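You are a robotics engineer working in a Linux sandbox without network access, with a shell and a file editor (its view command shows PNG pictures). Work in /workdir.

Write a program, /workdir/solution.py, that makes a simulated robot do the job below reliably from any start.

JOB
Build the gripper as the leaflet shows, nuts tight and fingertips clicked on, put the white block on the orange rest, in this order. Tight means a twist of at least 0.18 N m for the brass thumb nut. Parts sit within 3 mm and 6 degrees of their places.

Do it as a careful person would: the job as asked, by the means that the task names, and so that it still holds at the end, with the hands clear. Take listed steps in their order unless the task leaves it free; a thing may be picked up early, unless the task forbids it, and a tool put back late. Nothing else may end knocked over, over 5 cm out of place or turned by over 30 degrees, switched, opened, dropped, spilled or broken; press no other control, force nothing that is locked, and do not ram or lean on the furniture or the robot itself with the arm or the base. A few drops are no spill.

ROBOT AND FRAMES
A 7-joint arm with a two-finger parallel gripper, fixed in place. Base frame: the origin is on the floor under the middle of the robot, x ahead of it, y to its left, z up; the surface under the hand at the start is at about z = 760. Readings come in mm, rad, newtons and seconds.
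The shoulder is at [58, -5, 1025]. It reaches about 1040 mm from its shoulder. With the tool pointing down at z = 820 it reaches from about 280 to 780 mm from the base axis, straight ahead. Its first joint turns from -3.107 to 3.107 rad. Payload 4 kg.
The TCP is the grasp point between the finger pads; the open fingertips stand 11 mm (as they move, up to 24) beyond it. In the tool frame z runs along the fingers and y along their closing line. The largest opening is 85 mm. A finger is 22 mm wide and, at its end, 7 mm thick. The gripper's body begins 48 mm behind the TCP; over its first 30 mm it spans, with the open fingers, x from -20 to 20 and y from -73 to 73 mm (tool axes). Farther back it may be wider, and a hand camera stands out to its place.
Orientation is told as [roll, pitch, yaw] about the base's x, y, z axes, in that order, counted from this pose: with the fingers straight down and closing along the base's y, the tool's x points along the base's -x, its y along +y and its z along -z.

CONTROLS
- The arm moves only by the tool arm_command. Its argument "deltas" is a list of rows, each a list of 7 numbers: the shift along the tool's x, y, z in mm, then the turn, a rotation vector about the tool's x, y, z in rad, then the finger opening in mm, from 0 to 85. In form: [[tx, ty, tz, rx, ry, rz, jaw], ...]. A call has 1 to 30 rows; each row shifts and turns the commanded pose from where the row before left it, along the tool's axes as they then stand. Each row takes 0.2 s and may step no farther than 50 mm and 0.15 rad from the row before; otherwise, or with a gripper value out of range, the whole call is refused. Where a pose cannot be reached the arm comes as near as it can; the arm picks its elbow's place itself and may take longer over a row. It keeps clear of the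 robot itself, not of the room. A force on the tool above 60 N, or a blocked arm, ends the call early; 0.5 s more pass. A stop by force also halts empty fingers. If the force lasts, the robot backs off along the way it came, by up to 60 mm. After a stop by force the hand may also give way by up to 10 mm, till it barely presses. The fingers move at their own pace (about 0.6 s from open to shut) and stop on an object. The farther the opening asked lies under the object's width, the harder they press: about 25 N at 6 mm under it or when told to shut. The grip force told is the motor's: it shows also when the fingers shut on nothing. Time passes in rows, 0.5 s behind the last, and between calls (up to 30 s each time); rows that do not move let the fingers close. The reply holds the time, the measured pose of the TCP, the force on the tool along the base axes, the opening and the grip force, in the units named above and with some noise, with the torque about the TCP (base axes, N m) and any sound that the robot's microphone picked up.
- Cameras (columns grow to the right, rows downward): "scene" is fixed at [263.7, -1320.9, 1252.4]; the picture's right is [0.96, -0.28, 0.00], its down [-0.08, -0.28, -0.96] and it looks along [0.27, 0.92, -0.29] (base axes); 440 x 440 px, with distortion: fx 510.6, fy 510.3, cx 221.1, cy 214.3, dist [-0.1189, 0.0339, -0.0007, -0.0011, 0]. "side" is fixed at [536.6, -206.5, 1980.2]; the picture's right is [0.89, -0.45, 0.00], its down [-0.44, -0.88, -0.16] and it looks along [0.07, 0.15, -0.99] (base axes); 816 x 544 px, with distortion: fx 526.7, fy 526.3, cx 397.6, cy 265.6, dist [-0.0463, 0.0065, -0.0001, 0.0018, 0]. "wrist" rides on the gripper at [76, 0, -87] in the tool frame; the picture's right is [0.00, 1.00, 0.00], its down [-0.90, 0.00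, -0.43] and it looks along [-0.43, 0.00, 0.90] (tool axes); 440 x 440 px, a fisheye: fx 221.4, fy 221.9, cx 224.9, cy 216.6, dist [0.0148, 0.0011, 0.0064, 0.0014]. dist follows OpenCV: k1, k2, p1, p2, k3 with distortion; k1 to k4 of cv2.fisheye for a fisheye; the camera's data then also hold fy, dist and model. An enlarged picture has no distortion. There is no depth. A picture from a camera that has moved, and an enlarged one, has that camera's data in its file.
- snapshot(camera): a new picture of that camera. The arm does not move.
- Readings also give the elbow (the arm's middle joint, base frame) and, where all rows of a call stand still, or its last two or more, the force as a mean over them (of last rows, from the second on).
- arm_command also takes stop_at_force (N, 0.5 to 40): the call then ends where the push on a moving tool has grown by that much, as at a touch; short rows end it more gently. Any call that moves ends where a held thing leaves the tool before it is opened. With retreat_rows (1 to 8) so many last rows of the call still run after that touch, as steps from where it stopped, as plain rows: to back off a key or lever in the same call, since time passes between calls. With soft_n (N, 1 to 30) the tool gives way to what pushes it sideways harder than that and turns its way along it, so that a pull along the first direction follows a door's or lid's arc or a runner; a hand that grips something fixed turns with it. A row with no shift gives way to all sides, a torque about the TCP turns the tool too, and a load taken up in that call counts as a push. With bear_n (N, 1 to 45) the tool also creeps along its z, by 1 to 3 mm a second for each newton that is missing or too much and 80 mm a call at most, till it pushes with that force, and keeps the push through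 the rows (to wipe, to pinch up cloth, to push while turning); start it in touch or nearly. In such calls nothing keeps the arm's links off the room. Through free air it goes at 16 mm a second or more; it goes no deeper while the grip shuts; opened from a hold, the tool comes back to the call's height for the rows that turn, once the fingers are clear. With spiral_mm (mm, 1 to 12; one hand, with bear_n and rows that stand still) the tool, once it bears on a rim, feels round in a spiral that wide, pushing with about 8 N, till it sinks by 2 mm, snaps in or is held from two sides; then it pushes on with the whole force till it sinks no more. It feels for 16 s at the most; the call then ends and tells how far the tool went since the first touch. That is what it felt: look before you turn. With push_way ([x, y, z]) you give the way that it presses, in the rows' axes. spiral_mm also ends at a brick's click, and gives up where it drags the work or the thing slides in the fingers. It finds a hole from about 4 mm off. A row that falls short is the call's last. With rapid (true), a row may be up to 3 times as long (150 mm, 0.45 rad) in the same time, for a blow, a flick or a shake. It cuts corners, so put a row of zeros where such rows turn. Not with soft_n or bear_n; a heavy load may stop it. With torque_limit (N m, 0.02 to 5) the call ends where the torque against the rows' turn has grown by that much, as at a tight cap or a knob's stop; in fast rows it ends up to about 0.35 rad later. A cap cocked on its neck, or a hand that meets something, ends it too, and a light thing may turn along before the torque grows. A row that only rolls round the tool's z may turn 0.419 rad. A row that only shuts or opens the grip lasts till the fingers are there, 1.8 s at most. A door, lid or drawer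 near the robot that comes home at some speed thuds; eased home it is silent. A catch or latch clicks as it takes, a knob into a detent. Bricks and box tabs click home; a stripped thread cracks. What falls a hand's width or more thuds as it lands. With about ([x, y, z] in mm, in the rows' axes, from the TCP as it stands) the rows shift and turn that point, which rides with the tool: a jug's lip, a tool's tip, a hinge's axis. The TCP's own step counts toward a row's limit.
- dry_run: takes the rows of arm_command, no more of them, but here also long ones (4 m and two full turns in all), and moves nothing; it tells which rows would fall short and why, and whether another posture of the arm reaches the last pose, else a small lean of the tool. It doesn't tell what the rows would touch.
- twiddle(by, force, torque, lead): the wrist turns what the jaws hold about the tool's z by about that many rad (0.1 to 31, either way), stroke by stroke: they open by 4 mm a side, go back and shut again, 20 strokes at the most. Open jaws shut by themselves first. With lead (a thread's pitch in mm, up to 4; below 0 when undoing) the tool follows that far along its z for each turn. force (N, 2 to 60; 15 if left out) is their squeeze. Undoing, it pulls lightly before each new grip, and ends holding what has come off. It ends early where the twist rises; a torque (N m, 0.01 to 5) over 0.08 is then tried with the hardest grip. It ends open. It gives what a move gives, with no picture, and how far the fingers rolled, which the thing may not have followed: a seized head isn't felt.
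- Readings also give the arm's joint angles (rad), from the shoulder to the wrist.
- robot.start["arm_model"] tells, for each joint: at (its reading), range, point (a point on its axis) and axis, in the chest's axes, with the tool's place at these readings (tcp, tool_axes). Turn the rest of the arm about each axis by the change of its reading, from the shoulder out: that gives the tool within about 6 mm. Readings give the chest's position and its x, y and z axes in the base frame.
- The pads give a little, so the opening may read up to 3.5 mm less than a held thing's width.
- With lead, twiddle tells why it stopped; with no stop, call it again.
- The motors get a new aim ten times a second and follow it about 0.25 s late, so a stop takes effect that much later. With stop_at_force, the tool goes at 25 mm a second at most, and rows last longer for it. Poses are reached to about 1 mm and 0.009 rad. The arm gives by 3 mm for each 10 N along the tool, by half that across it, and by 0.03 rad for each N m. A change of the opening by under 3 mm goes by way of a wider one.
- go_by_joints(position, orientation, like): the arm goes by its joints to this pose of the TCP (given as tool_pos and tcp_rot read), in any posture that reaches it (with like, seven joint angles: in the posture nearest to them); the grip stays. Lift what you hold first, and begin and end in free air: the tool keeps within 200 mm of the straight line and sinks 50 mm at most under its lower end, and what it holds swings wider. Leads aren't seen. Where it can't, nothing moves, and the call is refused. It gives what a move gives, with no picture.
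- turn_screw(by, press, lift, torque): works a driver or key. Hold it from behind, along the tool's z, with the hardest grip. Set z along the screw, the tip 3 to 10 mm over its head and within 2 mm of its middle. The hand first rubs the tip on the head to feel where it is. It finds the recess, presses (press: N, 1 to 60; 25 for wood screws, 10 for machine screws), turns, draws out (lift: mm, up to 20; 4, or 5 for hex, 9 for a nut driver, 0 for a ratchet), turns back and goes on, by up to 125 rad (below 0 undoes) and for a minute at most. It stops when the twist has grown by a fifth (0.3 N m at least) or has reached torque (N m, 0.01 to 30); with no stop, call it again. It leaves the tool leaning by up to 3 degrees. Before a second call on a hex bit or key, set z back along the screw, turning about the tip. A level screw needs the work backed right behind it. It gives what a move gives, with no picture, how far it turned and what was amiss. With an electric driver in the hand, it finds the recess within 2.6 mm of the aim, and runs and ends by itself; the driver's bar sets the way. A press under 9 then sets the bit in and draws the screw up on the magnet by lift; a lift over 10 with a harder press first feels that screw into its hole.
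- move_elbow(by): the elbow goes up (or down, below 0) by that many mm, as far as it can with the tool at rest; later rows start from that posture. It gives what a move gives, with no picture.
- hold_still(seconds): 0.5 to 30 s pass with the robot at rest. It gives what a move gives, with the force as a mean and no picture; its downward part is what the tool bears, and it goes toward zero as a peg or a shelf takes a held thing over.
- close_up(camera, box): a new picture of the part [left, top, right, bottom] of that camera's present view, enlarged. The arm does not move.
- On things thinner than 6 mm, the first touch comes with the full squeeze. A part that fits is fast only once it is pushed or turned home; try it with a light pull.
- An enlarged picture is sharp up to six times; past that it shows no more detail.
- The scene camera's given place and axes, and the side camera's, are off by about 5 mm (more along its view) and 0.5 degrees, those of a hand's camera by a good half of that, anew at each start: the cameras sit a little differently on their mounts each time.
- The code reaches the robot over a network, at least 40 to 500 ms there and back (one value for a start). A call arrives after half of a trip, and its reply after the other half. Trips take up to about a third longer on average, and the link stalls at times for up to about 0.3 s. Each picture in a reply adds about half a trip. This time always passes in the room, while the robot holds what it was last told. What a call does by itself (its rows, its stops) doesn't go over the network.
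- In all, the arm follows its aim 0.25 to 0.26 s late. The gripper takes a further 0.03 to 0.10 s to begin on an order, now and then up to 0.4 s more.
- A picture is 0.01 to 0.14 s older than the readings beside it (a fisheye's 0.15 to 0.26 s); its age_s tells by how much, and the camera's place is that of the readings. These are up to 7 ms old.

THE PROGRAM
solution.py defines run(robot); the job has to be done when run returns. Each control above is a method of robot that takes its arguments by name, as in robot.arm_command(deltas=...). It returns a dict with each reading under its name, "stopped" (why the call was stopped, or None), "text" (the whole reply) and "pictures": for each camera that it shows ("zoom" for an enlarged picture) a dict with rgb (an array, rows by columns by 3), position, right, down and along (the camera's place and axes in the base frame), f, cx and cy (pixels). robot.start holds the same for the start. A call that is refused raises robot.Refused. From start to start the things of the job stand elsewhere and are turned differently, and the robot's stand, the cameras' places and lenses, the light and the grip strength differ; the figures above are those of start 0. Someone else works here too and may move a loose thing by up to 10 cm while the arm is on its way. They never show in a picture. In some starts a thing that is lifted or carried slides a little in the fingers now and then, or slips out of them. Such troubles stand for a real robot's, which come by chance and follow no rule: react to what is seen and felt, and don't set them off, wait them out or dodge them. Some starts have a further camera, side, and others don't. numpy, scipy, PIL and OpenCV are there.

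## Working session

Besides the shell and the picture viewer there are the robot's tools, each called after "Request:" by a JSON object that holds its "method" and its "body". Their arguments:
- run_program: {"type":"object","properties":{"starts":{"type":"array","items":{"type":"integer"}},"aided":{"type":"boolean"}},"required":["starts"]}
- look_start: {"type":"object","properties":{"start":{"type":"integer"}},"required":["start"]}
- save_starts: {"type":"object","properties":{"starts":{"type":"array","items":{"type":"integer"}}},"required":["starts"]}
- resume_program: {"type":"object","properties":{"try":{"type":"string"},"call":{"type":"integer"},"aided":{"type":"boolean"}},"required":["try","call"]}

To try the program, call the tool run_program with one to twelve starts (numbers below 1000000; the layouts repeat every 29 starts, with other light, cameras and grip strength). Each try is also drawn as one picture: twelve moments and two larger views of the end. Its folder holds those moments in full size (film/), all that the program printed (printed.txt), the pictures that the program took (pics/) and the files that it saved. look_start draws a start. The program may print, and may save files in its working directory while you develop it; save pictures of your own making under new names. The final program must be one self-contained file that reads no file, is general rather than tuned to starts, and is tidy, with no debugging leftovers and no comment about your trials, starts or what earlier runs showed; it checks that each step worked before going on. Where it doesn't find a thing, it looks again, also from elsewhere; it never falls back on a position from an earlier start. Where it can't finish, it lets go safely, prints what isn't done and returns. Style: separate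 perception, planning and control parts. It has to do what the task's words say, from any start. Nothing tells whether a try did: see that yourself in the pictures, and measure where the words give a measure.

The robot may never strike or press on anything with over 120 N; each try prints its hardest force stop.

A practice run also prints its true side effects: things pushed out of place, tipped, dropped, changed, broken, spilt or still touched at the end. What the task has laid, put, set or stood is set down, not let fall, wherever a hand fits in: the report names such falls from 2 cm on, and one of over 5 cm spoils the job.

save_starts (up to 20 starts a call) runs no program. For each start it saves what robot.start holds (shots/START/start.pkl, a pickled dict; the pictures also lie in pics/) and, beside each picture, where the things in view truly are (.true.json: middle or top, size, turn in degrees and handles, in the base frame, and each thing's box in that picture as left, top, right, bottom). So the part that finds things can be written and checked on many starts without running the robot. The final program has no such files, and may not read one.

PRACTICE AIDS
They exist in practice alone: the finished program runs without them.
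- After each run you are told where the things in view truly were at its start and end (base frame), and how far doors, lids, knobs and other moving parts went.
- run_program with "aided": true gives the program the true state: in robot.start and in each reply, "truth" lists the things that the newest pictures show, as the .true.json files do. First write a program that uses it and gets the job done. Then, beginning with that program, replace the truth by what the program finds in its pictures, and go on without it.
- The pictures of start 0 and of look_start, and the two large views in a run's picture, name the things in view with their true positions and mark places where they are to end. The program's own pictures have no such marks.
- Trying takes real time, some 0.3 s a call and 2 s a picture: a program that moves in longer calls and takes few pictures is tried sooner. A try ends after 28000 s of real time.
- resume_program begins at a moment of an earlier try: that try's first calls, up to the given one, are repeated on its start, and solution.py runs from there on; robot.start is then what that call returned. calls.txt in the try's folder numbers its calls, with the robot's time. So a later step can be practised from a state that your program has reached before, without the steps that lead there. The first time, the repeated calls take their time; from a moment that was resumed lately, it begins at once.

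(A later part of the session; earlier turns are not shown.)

```bash
cd /workdir && cat src/s80_build* src/s50_reach*
```

```text
# A part in the hand: its pose in the tool's frame, its width there, and how far the fingers open to let it go.
Load = namedtuple("Load", "kind in_tool width opening")


class Handler:
    """Takes parts up, lowers them onto their places and lets them go."""

    APPROACH = 30.0

    def __init__(self, scout):
        self.scout, self.pilot, self.arm, self.bench = scout, scout.pilot, scout.arm, scout.bench
        self.load, self.failed_tools = None, []

    def planner(self, but=None):
        return Planner(self.arm.reach, self.bench.ground, self.bench.things(but), self.failed_tools)

    def held_pose(self):
        return self.arm.pose @ self.load.in_tool

    def tool_for(self, goal):
        return goal @ inverse(self.load.in_tool)

    def check_hold(self):
        if not self.arm.is_gripping:
            self.load = None
            raise Setback("it slipped out of the fingers")

    def withdraw(self):
        self.arm.move([shifted(self.arm.aim, self.APPROACH * way_out(self.arm.aim))], step=10)

    def take(self, part, carry):
        arm, grip = self.arm, carry.grip
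        try:
            self.close_on(part, grip, carry.start)
            self.bench.forget(part)
            self.load = Load(part.kind, inverse(grip.tool), grip.width, carry.end.opening)
            arm.move([shifted(arm.aim, 4 * Z)], step=2)
            arm.move([shifted(arm.aim, self.APPROACH * Z)], step=10)
            self.check_hold()
        except Setback:
            if self.load is None:
                self.bench.forget(part)
                self.scout.glimpse([self.scout.overview(middle_of(part.kind, part.frame))])
            raise

    def close_on(self, part, grip, station):
        arm, tool = self.arm, station.frame @ grip.tool
        arm.jaw = station.opening
        self.pilot.go(shifted(tool, self.APPROACH * way_out(tool)))
        tool = self.scout.confirm(part) @ tool
        if arm.follow([shifted(tool, self.APPROACH * way_out(tool)), tool], step=2.5, stop_at_force=4):
            arm.set_jaw(max(grip.width - part.kind.squeeze, 1.0))
            if arm.is_gripping and -4 < arm.width - grip.width < 1.5:
                return
            arm.set_jaw(max(station.opening, arm.width + 4))
        self.failed_tools.append(tool)
        self.withdraw()
        raise Setback("the fingers did not get a good hold of it")

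    def hover(self, goal, height):
        """Brings the held part over a goal, and looks how it sits in the hand."""
        self.pilot.go(shifted(self.tool_for(goal), height * Z), self.load)
        self.check_hold()
        self.load = self.scout.in_hand(self.load)

    def let_go(self):
        self.arm.set_jaw(self.load.opening)
        self.load = None
        self.withdraw()

    def lay_down(self, goal):
        self.hover(goal, 20)
        tool = self.tool_for(goal)
        self.arm.follow([shifted(tool, 20 * Z), shifted(tool, 5 * Z)], step=4, stop_at_force=3)
        self.arm.follow([shifted(tool, -4 * Z)], step=1.0, stop_at_force=2.5)
        laid = Sighting(self.load.kind, self.held_pose(), 1.0, 1e3)
        self.let_go()
        self.bench.note_glimpses([laid])

    def put_aside(self):
        """Lays the held part on a mat, whichever way up that can be done."""
        kind, planner = self.load.kind, self.planner()
        grip = Grip(inverse(self.load.in_tool), self.load.width, 0.0)
        for upright in (True, False):
            station = planner.put_down(kind, grip, *planner.resting_places(kind, self.arm.aim[:3, 3], upright))
            if station:
                self.load = self.load._replace(opening=station.opening)
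                return self.lay_down(station.frame)
        raise Setback("there is no place to put it down")

    def steer_to(self, tool):
        """Goes to a pose, and trims away what the readings show to be left of the way."""
        arm = self.arm
        self.arm.follow([tool], step=3, pause=1, stop_at_force=5)
        for _ in range(3):
            miss = (tool[:3, 3] - arm.pose[:3, 3]) * (1, 1, 0)
            if length(miss) < 0.45:
                break
            arm.move([shifted(arm.aim, 0.8 * miss)], pause=1)

    def slide_down(self, goal):
        """Lowers the held part till it bears at the goal's height, giving way to its guides. Tells whether it did."""
        arm = self.arm

        def height():
            return arm.pose[2, 3] - self.tool_for(goal)[2, 3]

        for _ in range(6):
            arm.follow([shifted(arm.aim, -Z * (height() + 1.3))], step=1.2, stop_at_force=5)
            stuck_at = height()
            if stuck_at < 1.0:
                return True
            for _ in range(4):
                force = arm.mean_force()
                arm.move([shifted(arm.aim, force * (0.15, 0.15, 0) - Z * np.clip(0.3 * (7 - force[2]), -1, 1.5))])
                if height() < max(stuck_at - 1.5, 1.0):
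                    break
            else:
                return stuck_at < 1.8
        return False

    def insert(self, goal, travel):
        """Slides the held part down its guides to the goal."""
        arm, kind = self.arm, self.load.kind
        for offset in [(0, 0), (0, 0)] + circle(0, 0, 1.1)[::6]:
            self.hover(goal, travel + 14)
            grip = Grip(inverse(self.load.in_tool), self.load.width, 0.0)
            station = self.planner().put_down(kind, grip, goal[None])
            if station is None:
                raise Setback("it has shifted too far in the fingers")
            self.load = self.load._replace(opening=station.opening)
            self.steer_to(shifted(self.tool_for(goal), np.r_[offset, travel + 1.5]))
            if self.slide_down(goal):
                self.check_hold()
                self.load = self.scout.in_hand(self.load)
                if misfit(kind, self.held_pose(), goal) < 3.0:
                    return
            arm.move([shifted(arm.aim, Z * (self.tool_for(goal)[2, 3] + travel + 14 - arm.aim[2, 3]))], step=4)
        raise Setback("it does not go onto its place")

    def click_on(self, goal):
        """Presses a fingertip home, then leaves it where its finger is at ease."""
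        arm, tool = self.arm, self.tool_for(goal)
        for depth in (4, 7, 10, 13, 16, 20):
            arm.move([shifted(arm.aim, Z * (tool[2, 3] - depth - arm.aim[2, 3]))], step=1.0)
            if "snap" in arm.reading.get("heard", ""):
                break
        else:
            arm.move([shifted(tool, 25 * Z)], step=3)
            raise Setback("it did not click")
        arm.move([shifted(arm.aim, Z * (tool[2, 3] - 0.5 - arm.aim[2, 3]))], step=3)

    def tighten(self, seat):
        """Runs down the nut that stands on a stud, and tightens it."""
        arm, width = self.arm, NUT.pinches[0].width
        tool = pose(seat[:3, 3] + Z * (THREAD_LENGTH + 3.5 + tip_reach(width)),
                    turn(Z * arm.reach.easy_yaw(seat[:3, 3])) @ DOWN)
        arm.jaw = width + 10
        self.pilot.go(shifted(tool, 25 * Z))
        if not arm.follow([tool], step=2.5, stop_at_force=4):
            self.withdraw()
            raise Setback("the fingers did not get round it")
        for _ in range(6):
            reply = arm.twiddle()
            if "rose to the torque" in (reply["stopped"] or ""):
                self.withdraw()
                return
        self.withdraw()
        raise Setback("it did not come tight")


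class Builder:
    """Works through the steps of the leaflet."""

    ATTEMPTS = 9

    def __init__(self, robot):
        self.arm, self.bench = Arm(robot), Bench()
        self.pilot = Pilot(self.arm, self.bench)
        self.scout = Scout(self.pilot)
        self.handler = Handler(self.scout)

    def prepare(self):
        self.scout.find_jig()
        self.scout.survey()

    def build(self):
        while len(self.bench.seated) < len(STEPS):
            self.complete(STEPS[len(self.bench.seated)])

    def complete(self, step):
        handler, moves = self.handler, 0
        handler.failed_tools = []
        for _ in range(self.ATTEMPTS):
            try:
                if handler.load:
                    handler.put_aside()
                seat = self.seat_for(step)
                part = self.scout.locate(step.kind)
                planner = handler.planner(but=part)
                carry = planner.to_seat(part.kind, part.frame, seat)
                detour = planner.to_mat(part.kind, part.frame) if carry is None or carry.cost > 2.2 + moves else None
                if detour and (carry is None or detour.cost < carry.cost + 0.5):
                    moves += 1
                    handler.take(part, detour)
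                    handler.lay_down(detour.end.frame)
                elif carry:
                    handler.take(part, carry)
                    self.fit(step, carry.end.frame, seat)
                    return
                else:
                    self.bench.forget(part)
                    raise Setback("it cannot be taken as it lies")
            except Setback as setback:
                print(f"{step.kind.name}: {setback}")
        raise Setback(f"the {step.kind.name} could not be fitted")

    def seat_for(self, step):
        """The step's seat. A fingertip's follows its finger, which has some play."""
        bench = self.bench
        if step.kind is not FINGERTIP:
            return bench.jig @ step.seat
        kind = LEFT_FINGER if step.seat[1, 3] > 0 else RIGHT_FINGER
        number = [earlier.kind for earlier in STEPS].index(kind)
        frame = bench.seated[number].frame
        self.pilot.go_to_see(middle_of(kind, frame), np.array((60.0, 0, 60)), self.arm.reach.easy_yaw(frame[:3, 3]))
        bench.seated[number] = self.scout.inspect(kind, frame)
        return bench.seated[number].frame @ inverse(STEPS[number].seat) @ step.seat

    def fit(self, step, goal, seat):
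        arm, handler = self.arm, self.handler
        short = {NUT: THREAD_LENGTH, FINGERTIP: 5.0}.get(step.kind, 0.0)
        handler.insert(shifted(goal, short * Z), step.travel - short)
        if step.kind is FINGERTIP:
            handler.click_on(goal)
        handler.let_go()
        if step.kind is NUT:
            handler.tighten(seat)
        arm.jaw = max(arm.jaw, 60)
        arm.move([shifted(arm.aim, 15 * Z)], pause=3)
        self.bench.seated.append(self.scout.inspect(step.kind, seat))

# ======================================================================================
# Planning: reach and paths
# ======================================================================================

def yaw_of(tool):
    """The tool's turn about the vertical, with its lean taken out (0: closing along the base's y)."""
    return np.arctan2(-tool[..., 1, 0] - tool[..., 0, 1], tool[..., 1, 1] - tool[..., 0, 0])


def lean_of(tool):
    return np.arccos(np.clip(-tool[..., 2, 2], -1, 1))


class Reach:
    """What the arm can reach with its elbow straight up."""

    def __init__(self, start):
        self.shoulder = np.array(start["chest position"], float) + np.r_[start["arm_model"]["point"][0][:2], 0]

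    def azimuth(self, point):
        return np.arctan2(point[..., 1] - self.shoulder[1], point[..., 0] - self.shoulder[0])

    def distance(self, point):
        return length((point - self.shoulder)[:2])

    def easy_yaw(self, point):
        """The tool's yaw that leaves the last joint in the middle of its range."""
        return self.azimuth(point) + np.pi

    def _wrist(self, tool):
        return tool[..., :3, 3] - WRIST_LENGTH * tool[..., :3, 2] - self.shoulder

    def joints(self, tool):
        """Approximate joint angles for a tool pose, or for a stack of them."""
        wrist = self._wrist(tool)
        span, azimuth = np.linalg.norm(wrist, axis=-1), np.arctan2(wrist[..., 1], wrist[..., 0])
        elbow = np.arccos(np.clip((span ** 2 - UPPER_ARM ** 2 - FOREARM ** 2) / (2 * UPPER_ARM * FOREARM), -1, 1))
        upper = (np.arccos(wrist[..., 2] / span)
                 - np.arctan2(FOREARM * np.sin(elbow), UPPER_ARM + FOREARM * np.cos(elbow)))
        left = unit(np.cross(Z, wrist))
        forearm = np.cross(left, Z) * np.sin(upper + elbow)[..., None] + Z * np.cos(upper + elbow)[..., None]
        hinge = np.cross(forearm, tool[..., :3, 2]) + 0.02 * left
        side = np.where(dot(hinge, left) < 0, -1, 1)
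        hinge = hinge * side[..., None]
        return np.stack([azimuth, upper, 0 * span, elbow,
                         np.arctan2(dot(hinge, np.cross(left, forearm)), dot(hinge, left)),
                         side * np.arccos(np.clip(dot(forearm, tool[..., :3, 2]), -1, 1)),
                         np.arctan2(dot(hinge, tool[..., :3, 0]), -dot(hinge, tool[..., :3, 1]))], axis=-1)

    def tool(self, joints):
        """The tool's pose for given joint angles."""
        frame = pose(self.shoulder)
        chain = ((Z, 0), (Y, UPPER_ARM), (-Z, 0), (Y, FOREARM), (-Z, 0), (Y, WRIST_LENGTH), (-Z, 0))
        for angle, (axis, link) in zip(joints, chain):
            frame = frame @ pose(rotation=turn(axis * angle)) @ pose(Z * link)
        return frame @ flat_pose(0, 0, 0, np.pi)

    def strain(self, tool):
        """0 for an easy pose, growing toward the joints' ends, infinite beyond them. Takes stacks of poses."""
        wrist, joints = self._wrist(tool), np.abs(self.joints(tool))
        span = np.linalg.norm(wrist, axis=-1)
        margins = np.stack([(728 - span) / 25, (span - 250) / 30, (1.98 - joints[..., 5]) / 0.15,
                            (2.92 - joints[..., 6]) / 0.5, (np.hypot(wrist[..., 0], wrist[..., 1]) - 150) / 50])
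        cost = np.sum(np.clip(1 - margins, 0, 1) ** 2, axis=0) + np.clip(1 - joints[..., 5] / 0.35, 0, 1)
        return np.where(margins.min(0) < 0, np.inf, cost)

    def sweep(self, joints, goal):
        """The tool's poses on the way to a goal when all joints turn evenly."""
        return np.array([self.tool(between) for between in np.linspace(joints, self.joints(goal), 25)])

    def viewpoints(self, target, seen_at, yaw):
        """Tool poses that have the target at a place in the tool's frame, the easiest and nearest to yaw first."""
        azimuth = self.azimuth(target)
        leans = [turn(turn(Z * azimuth) @ Y * lean * DEG) for lean in range(-50, 31, 5)]
        rotations = np.array([lean @ turn(Z * (yaw + spin * DEG)) @ DOWN
                              for lean in leans for spin in range(0, 360, 15)])
        tools = np.tile(np.eye(4), (len(rotations), 1, 1))
        tools[:, :3, :3], tools[:, :3, 3] = rotations, target - rotations @ np.asarray(seen_at, float)
        cost = self.strain(tools) + 2.5 * lean_of(tools) + 0.4 * np.abs(wrap(yaw_of(tools) - yaw))
        return [tools[index] for index in np.argsort(cost) if np.isfinite(cost[index])]


class Airspace:
    """How high the hand has to fly over the bench."""

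    CELL, CELLS = 10.0, 260

    def __init__(self, reach, table_z, things):
        self.reach = reach
        heights = np.full((self.CELLS, self.CELLS), table_z + 55, np.float32)
        for solid, frame in things:
            points = apply(frame, solid.skin)
            np.maximum.at(heights, self._cells(points), points[:, 2])
        self.heights = cv2.dilate(heights, np.ones((5, 5), np.uint8))

    def _cells(self, points):
        cells = np.clip(points[..., :2] / self.CELL + self.CELLS / 2, 0, self.CELLS - 1).astype(int)
        return cells[..., 0], cells[..., 1]

    def headroom(self, tools, body):
        """The least height of points that ride with the tool over what is below them, at any of the tool's poses."""
        points = body @ np.swapaxes(tools[..., :3, :3], -1, -2) + tools[..., None, :3, 3]
        return float(np.min(points[..., 2] - self.heights[self._cells(points)]))

    def raised(self, tool, height):
        """The tool lifted to a height at least, and drawn in or leant where the arm is too short for that."""
        tool = shifted(tool, Z * max(0.0, height - tool[2, 3]))
        outward = unit((tool[:3, 3] - self.reach.shoulder) * (1, 1, 0))
        way = -1 if self.reach.distance(tool[:3, 3] - WRIST_LENGTH * tool[:3, 2]) > 450 else 1
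        for _ in range(20):
            if np.isfinite(self.reach.strain(tool)):
                break
            tool = shifted(tool, 4 * way * outward)
        return tool

    def route(self, start, joints, goal, body):
        """The poses over the start and over the goal between which the arm can swing freely."""
        for height in np.arange(min(start[2, 3], goal[2, 3]), 1250, 12):
            first, last = self.raised(start, height), self.raised(goal, height)
            posture = joints + self.reach.joints(first) - self.reach.joints(start)
            if self.headroom(np.concatenate([[first, last], self.reach.sweep(posture, last)]), body) > 14:
                break
        return first, last
```

```bash
cd /workdir && cat src/s55_grasp* v/log.py
```

```text
# ======================================================================================
# Planning: grasps
# ======================================================================================

# The tool's pose in a part's frame, the part's width between the pads, and how poor a hold it is.
Grip = namedtuple("Grip", "tool width cost")
# One end of a carry: where the part is, and how wide the hand opens there.
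Station = namedtuple("Station", "cost frame opening")
Carry = namedtuple("Carry", "cost grip start end")
PICK_GAPS, RELEASE_GAPS = (5.5, 3.5, 2.2), (3.5, 2.2)


def shortfall(value, least, wanted):
    """0 at or above what is wanted, 1 at the least that will do, infinite below that."""
    return np.where(value < least, np.inf, np.clip((wanted - value) / (wanted - least), 0, 1) ** 2)


def box_distances(points, boxes):
    """For each box, how near the points come to it (below 0: inside)."""
    if not len(points):
        return np.full(len(boxes), np.inf)
    outside = np.maximum(boxes[:, 0] - points[:, None], points[:, None] - boxes[:, 1])
    return (np.linalg.norm(np.maximum(outside, 0), axis=2) + np.minimum(outside.max(2), 0)).min(0)


def box_lattice(boxes):
    shares = np.array(list(itertools.product(np.linspace(0, 1, 5), (0, 1), np.linspace(0, 1, 3))))
    return boxes[:, None, 0] + shares * (boxes[:, None, 1] - boxes[:, None, 0])


def way_out(tool):
    """The direction between the pads that points most nearly up."""
    return unit(Z - tool[2, 1] * tool[:3, 1])


@lru_cache(maxsize=None)
def grips_on(kind):
    """The ways to hold a part, as stacks: tool poses in its frame, widths, costs, and which are firm."""
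    grips = []
    for pinch in kind.pinches:
        shares = (np.arange(12) + 0.5) / 6 - 1
        patch = np.array([(u * pinch.half_x, 0, w * pinch.half_z) for u in shares for w in shares])
        full = min(1.0, 9 / pinch.half_x) * min(1.0, 4.5 / pinch.half_z)
        steepest = 135 if kind.topples and pinch.cost < 1 else 45
        for pitch, flip in itertools.product(np.arange(-steepest, steepest + 1, 7.5) * DEG, range(2 - kind.is_round)):
            rotation = turn(Y * pitch) @ turn(Z * np.pi * flip) @ DOWN
            on_pad = patch @ rotation
            sideways = np.arange(3, on_pad[:, 0].max() + 9, 3)
            offsets = np.array(list(itertools.product(np.r_[0, sideways, -sideways],
                                                      on_pad[:, 2].min() + np.arange(3, 24, 1.0))))
            covered = np.mean(np.clip(PAD_WIDTH / 2 - 0.5 - np.abs(on_pad[:, 0] - offsets[:, :1]), 0, 1)
                              * np.clip(offsets[:, 1:] - 0.5 - on_pad[:, 2], 0, 1), axis=1) / full
            for (across, depth), share in zip(offsets[covered > 0.3], covered[covered > 0.3]):
                tool = pinch.frame @ pose(rotation @ (across, 0, depth - tip_reach(pinch.width)), rotation)
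                off_middle = abs(apply(inverse(tool), kind.solid.centre)[0])
                cost = (pinch.cost + 3 * max(0.0, 1 - share) ** 2 + 0.02 * abs(across) * (pinch.half_x < 20)
                        + 0.008 * off_middle + 0.004 * depth)
                grips.append((tool, pinch.width, cost, pinch.cost < 0.5 and share > 0.5))
    return tuple(np.array(column) for column in zip(*grips))


def fits_in_hand(kind, grip):
    """Whether nothing but the pads touches the part."""
    room = box_distances(apply(inverse(grip.tool), kind.solid.skin), hand_boxes(grip.width + 1.6))
    return room[:4].min() > 0.25 and room[4:].min() > 1.5


class Planner:
    """Plans how to take a part up and set it down among the things that stand in the way."""

    def __init__(self, reach, ground, things, failed_tools=()):
        self.reach, self.ground, self.failed_tools = reach, ground, failed_tools
        self.points = np.vstack([apply(frame, solid.skin) for solid, frame in things])
        self.points = self.points[self.points[:, 2] > ground.table_z + 2.5]
        self.tree = cKDTree(self.points[:, :2])

    def crowding(self, tool, boxes, points):
        """0 where the hand has room enough, infinite where it would touch something."""
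        lattice = apply(tool, box_lattice(boxes))
        gaps = (lattice[..., 2] - self.ground.height(lattice, 1.5)).min(1)
        cost = 0.6 * shortfall(gaps[:4].min(), 0.8, 2.2) + shortfall(gaps[4:].min(), 3, 12)
        if np.isfinite(cost):
            local = apply(inverse(tool), points[points[:, 2] > lattice[..., 2].min() - 4])
            room = box_distances(local[(local[:, 2] < -8) | (np.abs(local[:, 0]) < 16)], boxes)
            cost += shortfall(room[:4].min(), 0.7, 3.0) + shortfall(room[4:].min(), 2.5, 10)
        return float(cost)

    def station(self, kind, frame, grip, gaps):
        """The cost of the open hand's way to or from a part, with the best of the gaps a side between pad and part."""
        tool = frame @ grip.tool
        points = np.vstack([self.points[self.tree.query_ball_point(tool[:2, 3], 170)], apply(frame, kind.solid.skin)])
        best = Station(np.inf, frame, WIDEST)
        for number, gap in enumerate(gaps):
            opening, cost = min(grip.width + 2 * gap, WIDEST), 0.0
            for height in (0, 6, 14, 28):
                boxes = hand_boxes(opening, grip.width if height == 0 else None)
                cost = max(cost, self.crowding(shifted(tool, height * way_out(tool)), boxes, points) + 0.15 * number)
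                if cost >= best.cost:
                    break
            else:
                best = Station(cost, frame, opening)
            if best.cost < 0.15 * (number + 1) + 0.3:
                break
        return best

    def _bounds(self, frames, tools, widths, lean_cost):
        """For each grip and frame, the costs that are quick to tell: reach, lean and room under the pads."""
        bounds = np.full((len(tools), len(frames)), np.inf)
        for number, frame in enumerate(frames):
            chosen = np.flatnonzero(tools[:, :3, 2] @ frame[2, :3] < -np.cos(58 * DEG))
            placed, half = frame @ tools[chosen], widths[chosen, None] / 2 + 9
            corners = np.stack(np.broadcast_arrays(np.array([-11, 11, -11, 11]), half * [-1, -1, 1, 1],
                                                   tip_reach(widths[chosen, None])), axis=-1)
            corners = corners @ placed[:, :3, :3].transpose(0, 2, 1) + placed[:, None, :3, 3]
            gap = (corners[..., 2] - self.ground.height(corners)).min(1)
            free = gap > 0.8
            placed = placed[free]
            cost = self.reach.strain(placed) + lean_cost * lean_of(placed)
            for failed in self.failed_tools:
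                cost += 1.2 * ((np.linalg.norm(placed[:, :3, 3] - failed[:3, 3], axis=1) < 8)
                               & (np.abs(placed[:, :3, 1] @ failed[:3, 1]) > 0.9) & (placed[:, :3, 2] @ failed[:3, 2] > 0.97))
            bounds[chosen[free], number] = cost
        return bounds

    def best_station(self, kind, frames, bounds, grip, gaps, limit):
        best = Station(limit, None, None)
        for number in np.argsort(bounds)[:8]:
            if bounds[number] >= best.cost:
                break
            station = self.station(kind, frames[number], grip, gaps)
            if station.cost + bounds[number] < best.cost:
                best = station._replace(cost=station.cost + bounds[number])
        return best if best.frame is not None else None

    def carry(self, kind, frame, goals, goal_costs, lean_cost, grip_costs=0.0, limit=9.0):
        """The best way to bring a part to one of the goal frames, or None."""
        tools, widths, costs, _ = grips_on(kind)
        starts = kind.twin_frames(frame)
        at_start = self._bounds(starts, tools, widths, 0.6)
        costs = costs + grip_costs
        usable = np.flatnonzero(costs + at_start.min(1) < limit)
        tools, widths, costs, at_start = tools[usable], widths[usable], costs[usable], at_start[usable]
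        at_end = self._bounds(goals, tools, widths, lean_cost) + goal_costs
        least = costs + at_start.min(1) + at_end.min(1)
        best = None
        for count, number in enumerate(np.argsort(least)):
            if least[number] + (0.1 + count / 400) * (best is not None) >= limit or count > 4000:
                break
            grip = Grip(tools[number], widths[number], costs[number])
            if not fits_in_hand(kind, grip):
                continue
            spare = limit - grip.cost
            start = self.best_station(kind, starts, at_start[number], grip, PICK_GAPS, spare - at_end[number].min())
            end = start and self.best_station(kind, goals, at_end[number], grip, RELEASE_GAPS, spare - start.cost)
            if end:
                limit = grip.cost + start.cost + end.cost
                best = Carry(limit, grip, start, end)
        return best

    def free_spots(self, near):
        """A few places on the mats with much room round them, easy to reach and not far from a point."""
        spots = np.vstack([apply(frame, at_height(list(itertools.product(range(-60, 61, 15), range(-40, 41, 10))),
                                                  solid.high[2])) for solid, frame in self.ground.slabs if solid is MAT])
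        room = np.minimum(self.tree.query(spots[:, :2])[0], 75)
        radius = np.linalg.norm((spots - self.reach.shoulder)[:, :2], axis=1)
        costs = (75 - room) / 15 + np.maximum(np.abs(radius - 500) - 90, 0) / 50 + np.linalg.norm(spots - near, axis=1) / 700
        chosen = []
        for number in np.argsort(costs):
            if len(chosen) < 2 and all(length(spots[number] - spot) > 60 for spot, _ in chosen):
                chosen.append((spots[number], costs[number] - costs.min()))
        return chosen

    def resting_places(self, kind, near, upright):
        """Frames, with their costs, in which a part can be let go on a mat to lie upright, or else on its side."""
        rocks = [0.0] + [sign * kind.rights_itself for sign in (1, -1) if kind.rights_itself]
        tilts = [(rock, 1.2 * abs(rock)) for rock in rocks] if upright else [(np.pi / 2, 0.0), (-np.pi / 2, 0.0)]
        frames, costs = [], []
        for (spot, spot_cost), (tilt, tilt_cost) in itertools.product(self.free_spots(near), tilts):
            for yaw in np.arange(0, 360, 20) * DEG:
                rotation = turn(Z * yaw) @ turn((Y if kind.is_round else X) * tilt)
                corners = (kind.solid.corners - kind.solid.centre) @ rotation.T
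                if self.tree.query(spot[:2] + corners[:, :2])[0].min() > 8:
                    frames.append(pose(spot - rotation @ kind.solid.centre - Z * corners[:, 2].min(), rotation))
                    costs.append(spot_cost + tilt_cost)
        return np.array(frames).reshape(-1, 4, 4), np.array(costs)

    def to_seat(self, kind, frame, seat):
        """The best carry straight to the seat, with a firm hold."""
        unfit = np.where(grips_on(kind)[3], 0.0, np.inf)
        return self.carry(kind, frame, kind.twin_frames(seat), 0.0, 4.0, unfit, limit=5.0)

    def to_mat(self, kind, frame):
        """The best carry to a place from where the part is easier to take."""
        for upright in (True, False) if frame[2, 2] < 0.55 else (True,):
            goals, costs = self.resting_places(kind, middle_of(kind, frame), upright)
            carry = len(goals) and self.carry(kind, frame, goals, costs, 0.8)
            if carry:
                return carry
        return None

    def put_down(self, kind, grip, goals, costs=0.0):
        """The best of the goals for a part that is in the hand already, or None."""
        bounds = self._bounds(goals, grip.tool[None], np.array([grip.width]), 0.8)[0] + costs
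        return self.best_station(kind, goals, bounds, grip, RELEASE_GAPS, np.inf)

# ---- dev wrapper: logging, checkpoints, resume
import builtins,traceback
LOG=open('log.txt','w'); np.set_printoptions(precision=1,suppress=True,linewidth=220,sign=' ')
def log(*a): LOG.write(' '.join(map(str,a))+'\n'); LOG.flush()
def print(*a): log('!!',*a); builtins.print(*a)
KN={k.name:k for k in KINDS}
TN={'servo':'gripper servo','gear arm with seven teeth':'gear arm','gear arm with six teeth':'gear arm','link':'finger link','left finger':'gripper finger','right finger':'gripper finger','spacer':'nylon spacer','cover':'gear cover','thumb nut':'brass thumb nut','fingertip':'fingertip','white block':'white block'}
G=dict(n=0,truth=[],views=0,b=None)
os.makedirs('vw',exist_ok=True)
def sh(k): return k.name.replace('gear arm with ','').replace(' teeth','')
def terr(kind,frame):
    c=[t for t in G['truth'] or [] if t['name']==TN[kind.name]]
    if not c: return ''
    t=min(c,key=lambda t:length(middle_of(kind,frame)-t['centre']))
    return 'err%s tilt%s'%(middle_of(kind,frame)-t['centre'],t.get('tilt'))
def sg(s): return '%s g%.2f %s t%.0f %s'%(sh(s.kind),s.grade,middle_of(s.kind,s.frame).round(),angle_between(s.frame[:3,2],Z)/DEG,terr(s.kind,s.frame))
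def diff(a,b,kind=None):
    p=kind.solid.centre if kind else np.zeros(3)
    return 'd%s r%s'%(a[:3,:3].T@(apply(b,p)-apply(a,p)),turn_vector(a[:3,:3].T@b[:3,:3])/DEG)
class Proxy:
    def __init__(s,r): s.r=r; s.start=r.start; s.Refused=r.Refused
    def __getattr__(s,name):
        f=getattr(s.r,name)
        def g(**k):
            G['n']+=1
            try: r=f(**k)
            except s.Refused as e: log('   #%d refused'%G['n'],name,e); raise
            if isinstance(r,dict):
                if r.get('truth') and name=='close_up': G['truth']=r['truth']
                opts={a:b for a,b in k.items() if a not in('deltas','position','orientation','like','box','camera')}
                extra={a:b for a,b in r.items() if a not in STD and not a.startswith('stopped')}
                if name!='close_up': G['last']=(name,k.get('deltas'))
                if name!='close_up' and (r.get('stopped') or extra or (opts and name!='hold_still' and 'stop_at_force' not in k)):
                    log('   #%d'%G['n'],name[:7],opts,'z%.1f'%r['tool_pos'][2],'F',np.array(r['contact_force']),'Tz %.2f'%r['torque'][2],'w%.1f g%.0f'%(r['width'],r['grip_force']),(r.get('stopped') or '').replace('the force on the tool changed by as much as was asked','FORCE')[:(24 if 'stop_at_force' in k else 300)],extra or '')
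            return r
        return g
STD={'mean force',"joints allow a turn about the tool's z of",'stopped in row','clock','tool_pos','tcp_rot','contact_force','torque','width','grip_force','joint angles','elbow','chest position','chest axes','stopped','text','pictures','truth'}
def hook(obj,name,after):
    f=obj[name] if isinstance(obj,dict) else getattr(obj,name)
    def g(*a,**k):
        t0=time.process_time(); r=f(*a,**k); G['dt']=time.process_time()-t0; after(r,*a,**k); return r
    obj.__setitem__(name,g) if isinstance(obj,dict) else setattr(obj,name,g)
def _zoom(v,cam,*a,**k):
    G['views']+=1; v.n=G['views']; b=G['b']
    pickle.dump(dict(jpg=cv2.imencode('.png',v.rgb)[1],f=v.f,cx=v.middle[0],cy=v.middle[1],told=v.told,mount=cam.mount,tool=v.tool,width=cam.arm.width,truth=G['truth'],state=state(b),call=G['n']),open('vw/%d.pkl'%v.n,'wb'))
def state(b):
    e=lambda l:[(s.kind.name,)+tuple(s[1:]) for s in l]
    return dict(jig=b.bench.jig,tz=b.bench.ground.table_z,slabs=[(None if s is MAT else s.high,f) for s,f in b.bench.ground.slabs],seated=e(b.bench.seated),glimpsed=e(b.bench.glimpsed),examined=e(b.bench.examined),load=b.handler.load and e([b.handler.load])[0],aim=b.arm.aim,jaw=b.arm.jaw,mount=b.scout.camera.mount,seats=b.scout.camera._seats[-60:],n=G['n'])
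def restore(b,S):
    d=lambda l:[Sighting(KN[s[0]],*s[1:]) for s in l]
    B=b.bench; B.jig=S['jig']; B.ground.table_z=S['tz']; B.ground.slabs=[(MAT if h is None else slab_shape(2*h[0],2*h[1],h[2]),f) for h,f in S['slabs']]
    B.seated,B.glimpsed,B.examined=d(S['seated']),d(S['glimpsed']),d(S['examined']); b.arm.aim=S['aim']; b.arm.jaw=S['jaw']; b.scout.camera.mount=S['mount']; b.scout.camera._seats=S['seats']; G['n']=S['n']
hook(Camera,'zoom',_zoom)
AIM=open('aim.txt','w')
def _aim(r,a,*x,**k):
    e=inverse(a.aim)@a.pose; AIM.write('%d %s %s %s %s\n'%(G['n'],G['last'][0][:5],k or '',a.pose[:3,3]-a.aim[:3,3],turn_vector(e)/DEG)); AIM.flush()
for n_ in ('follow','swing_to','set_jaw'): hook(Arm,n_,_aim)
g_=globals()
hook(g_,'calibrate',lambda r,v,*a,**k:log('cal',r[1][:3,3],'%.2f'%(heading(r[1][:3,0])/DEG),r[0][:3,3],[round(float(support([x],JIG,r[1])),2) for x in v]))
hook(g_,'identify',lambda r,v,*a,**k:log('  id v%d'%v[0].n,sg(r),'%.0fs'%G['dt']))
hook(g_,'find_in_hand',lambda r,v,k,e:log('  hand v%d g%.2f'%(v.n,r.grade),'d',v.tool[:3,:3].T@(middle_of(k,r.frame)-middle_of(k,e)),'r',v.tool[:3,:3].T@turn_vector(r.frame[:3,:3]@e[:3,:3].T)/DEG,terr(k,r.frame),'aim',diff(G['b'].arm.aim,v.tool)))
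hook(Scout,'survey',lambda r,s,*a,**k:log('survey v%d'%G['views'],'; '.join('%s %.2f'%(sh(x.kind),x.grade) for x in s.bench.glimpsed+s.bench.examined),[2*c[0].high for c in s.bench.cartons()]))
hook(Scout,'confirm',lambda r,s,p:log('  confirm v%d'%G['views'],diff(p.frame,r@p.frame,p.kind),terr(p.kind,r@p.frame)))
hook(Scout,'inspect',lambda r,s,k,seat:log('  inspect v%d g%.2f'%(G['views'],r.grade),diff(seat,r.frame,k),terr(k,seat)))
def _cy(cy): return 'None' if not cy else '%.1f(g%.1f s%.1f e%.1f) w%.0f o%.0f/%.0f lean %.0f/%.0f %.0fs'%(cy.cost,cy.grip.cost,cy.start.cost,cy.end.cost,cy.grip.width,cy.start.opening,cy.end.opening,lean_of(cy.start.frame@cy.grip.tool)/DEG,lean_of(cy.end.frame@cy.grip.tool)/DEG,G['dt'])
hook(Planner,'to_seat',lambda r,*a:log('  to_seat',_cy(r)))
hook(Planner,'to_mat',lambda r,*a:log('  to_mat',_cy(r)))
hook(Handler,'take',lambda r,b,p,c:log('  took w%.1f g%.0f'%(b.arm.width,b.arm.reading['grip_force'])))
_complete=Builder.complete
def complete(b,step):
    k=len(b.bench.seated); S=state(b); S['start']=G['start']; S['pos']=b.arm.reading['tool_pos']; S['clock']=b.arm.reading['clock']
    pickle.dump(S,open('state%d.pkl'%k,'wb')); log('STEP',k,sh(step.kind),'call',G['n'],'clock %.0f real %.0f cpu %.0f'%(b.arm.reading['clock'],time.time()-G['t0'],time.process_time()))
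    if k>=G.get('stop',99): raise Setback('dev stop')
    return _complete(b,step)
Builder.complete=complete
hook(Handler,'slide_down',lambda r,h,goal:log('  slide',r,h.arm.pose[:3,3]-h.tool_for(goal)[:3,3],'F',np.array(h.arm.reading['contact_force'])))
hook(Handler,'steer_to',lambda r,h,t:log('  steer',h.arm.pose[:3,3]-t[:3,3]))
hook(Arm,'mean_force',lambda r,a:log('    F',r,'z%.1f'%a.pose[2,3]))
hook(Handler,'click_on',lambda r,h,g:log('  clicked',h.arm.pose[:3,3]-h.tool_for(g)[:3,3]))
hook(g_,'misfit',lambda r,*a:log('  misfit %.1f'%r))
if os.path.exists('/workdir/v/NONUT'):
    def tw(a):
        a.call('twiddle',by=1.0,force=15,lead=1.0); a.jaw=a.width; a.rest(); return dict(stopped='rose to the torque')
    Arm.twiddle=tw
_init,_prepare,_run=Builder.__init__,Builder.prepare,run
def init(b,robot): _init(b,robot); G['b']=b
def prepare(b): restore(b,G['S']) if 'S' in G else _prepare(b)
Builder.__init__,Builder.prepare=init,prepare
def run(robot):
    G['t0']=time.time(); P=Proxy(robot)
    if robot.start.get('clock',99)>5:
        f=open('/workdir/v/resume.txt').read().split(); G['S']=pickle.load(open('/workdir/runs/%s/state%s.pkl'%tuple(f[:2]),'rb')); log('resume',f)
        if len(f)>2: G['stop']=int(f[2])
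        P.start=dict(G['S']['start'],**{k:v for k,v in robot.start.items() if k!='pictures'})
        if 'tool_pos' not in robot.start: P.start.update(robot.hold_still(seconds=0.5)); P.start['pictures']=G['S']['start']['pictures']
    G['start']={k:v for k,v in P.start.items() if k!='truth'}; G['start']['pictures']={'wrist':P.start['pictures']['wrist']}
    try: _run(P)
    except Exception: log(traceback.format_exc()); raise
    log('END call',G['n'],'clock %.0f real %.0f cpu %.0f'%(G['b'].arm.reading['clock'],time.time()-G['t0'],time.process_time()))
```

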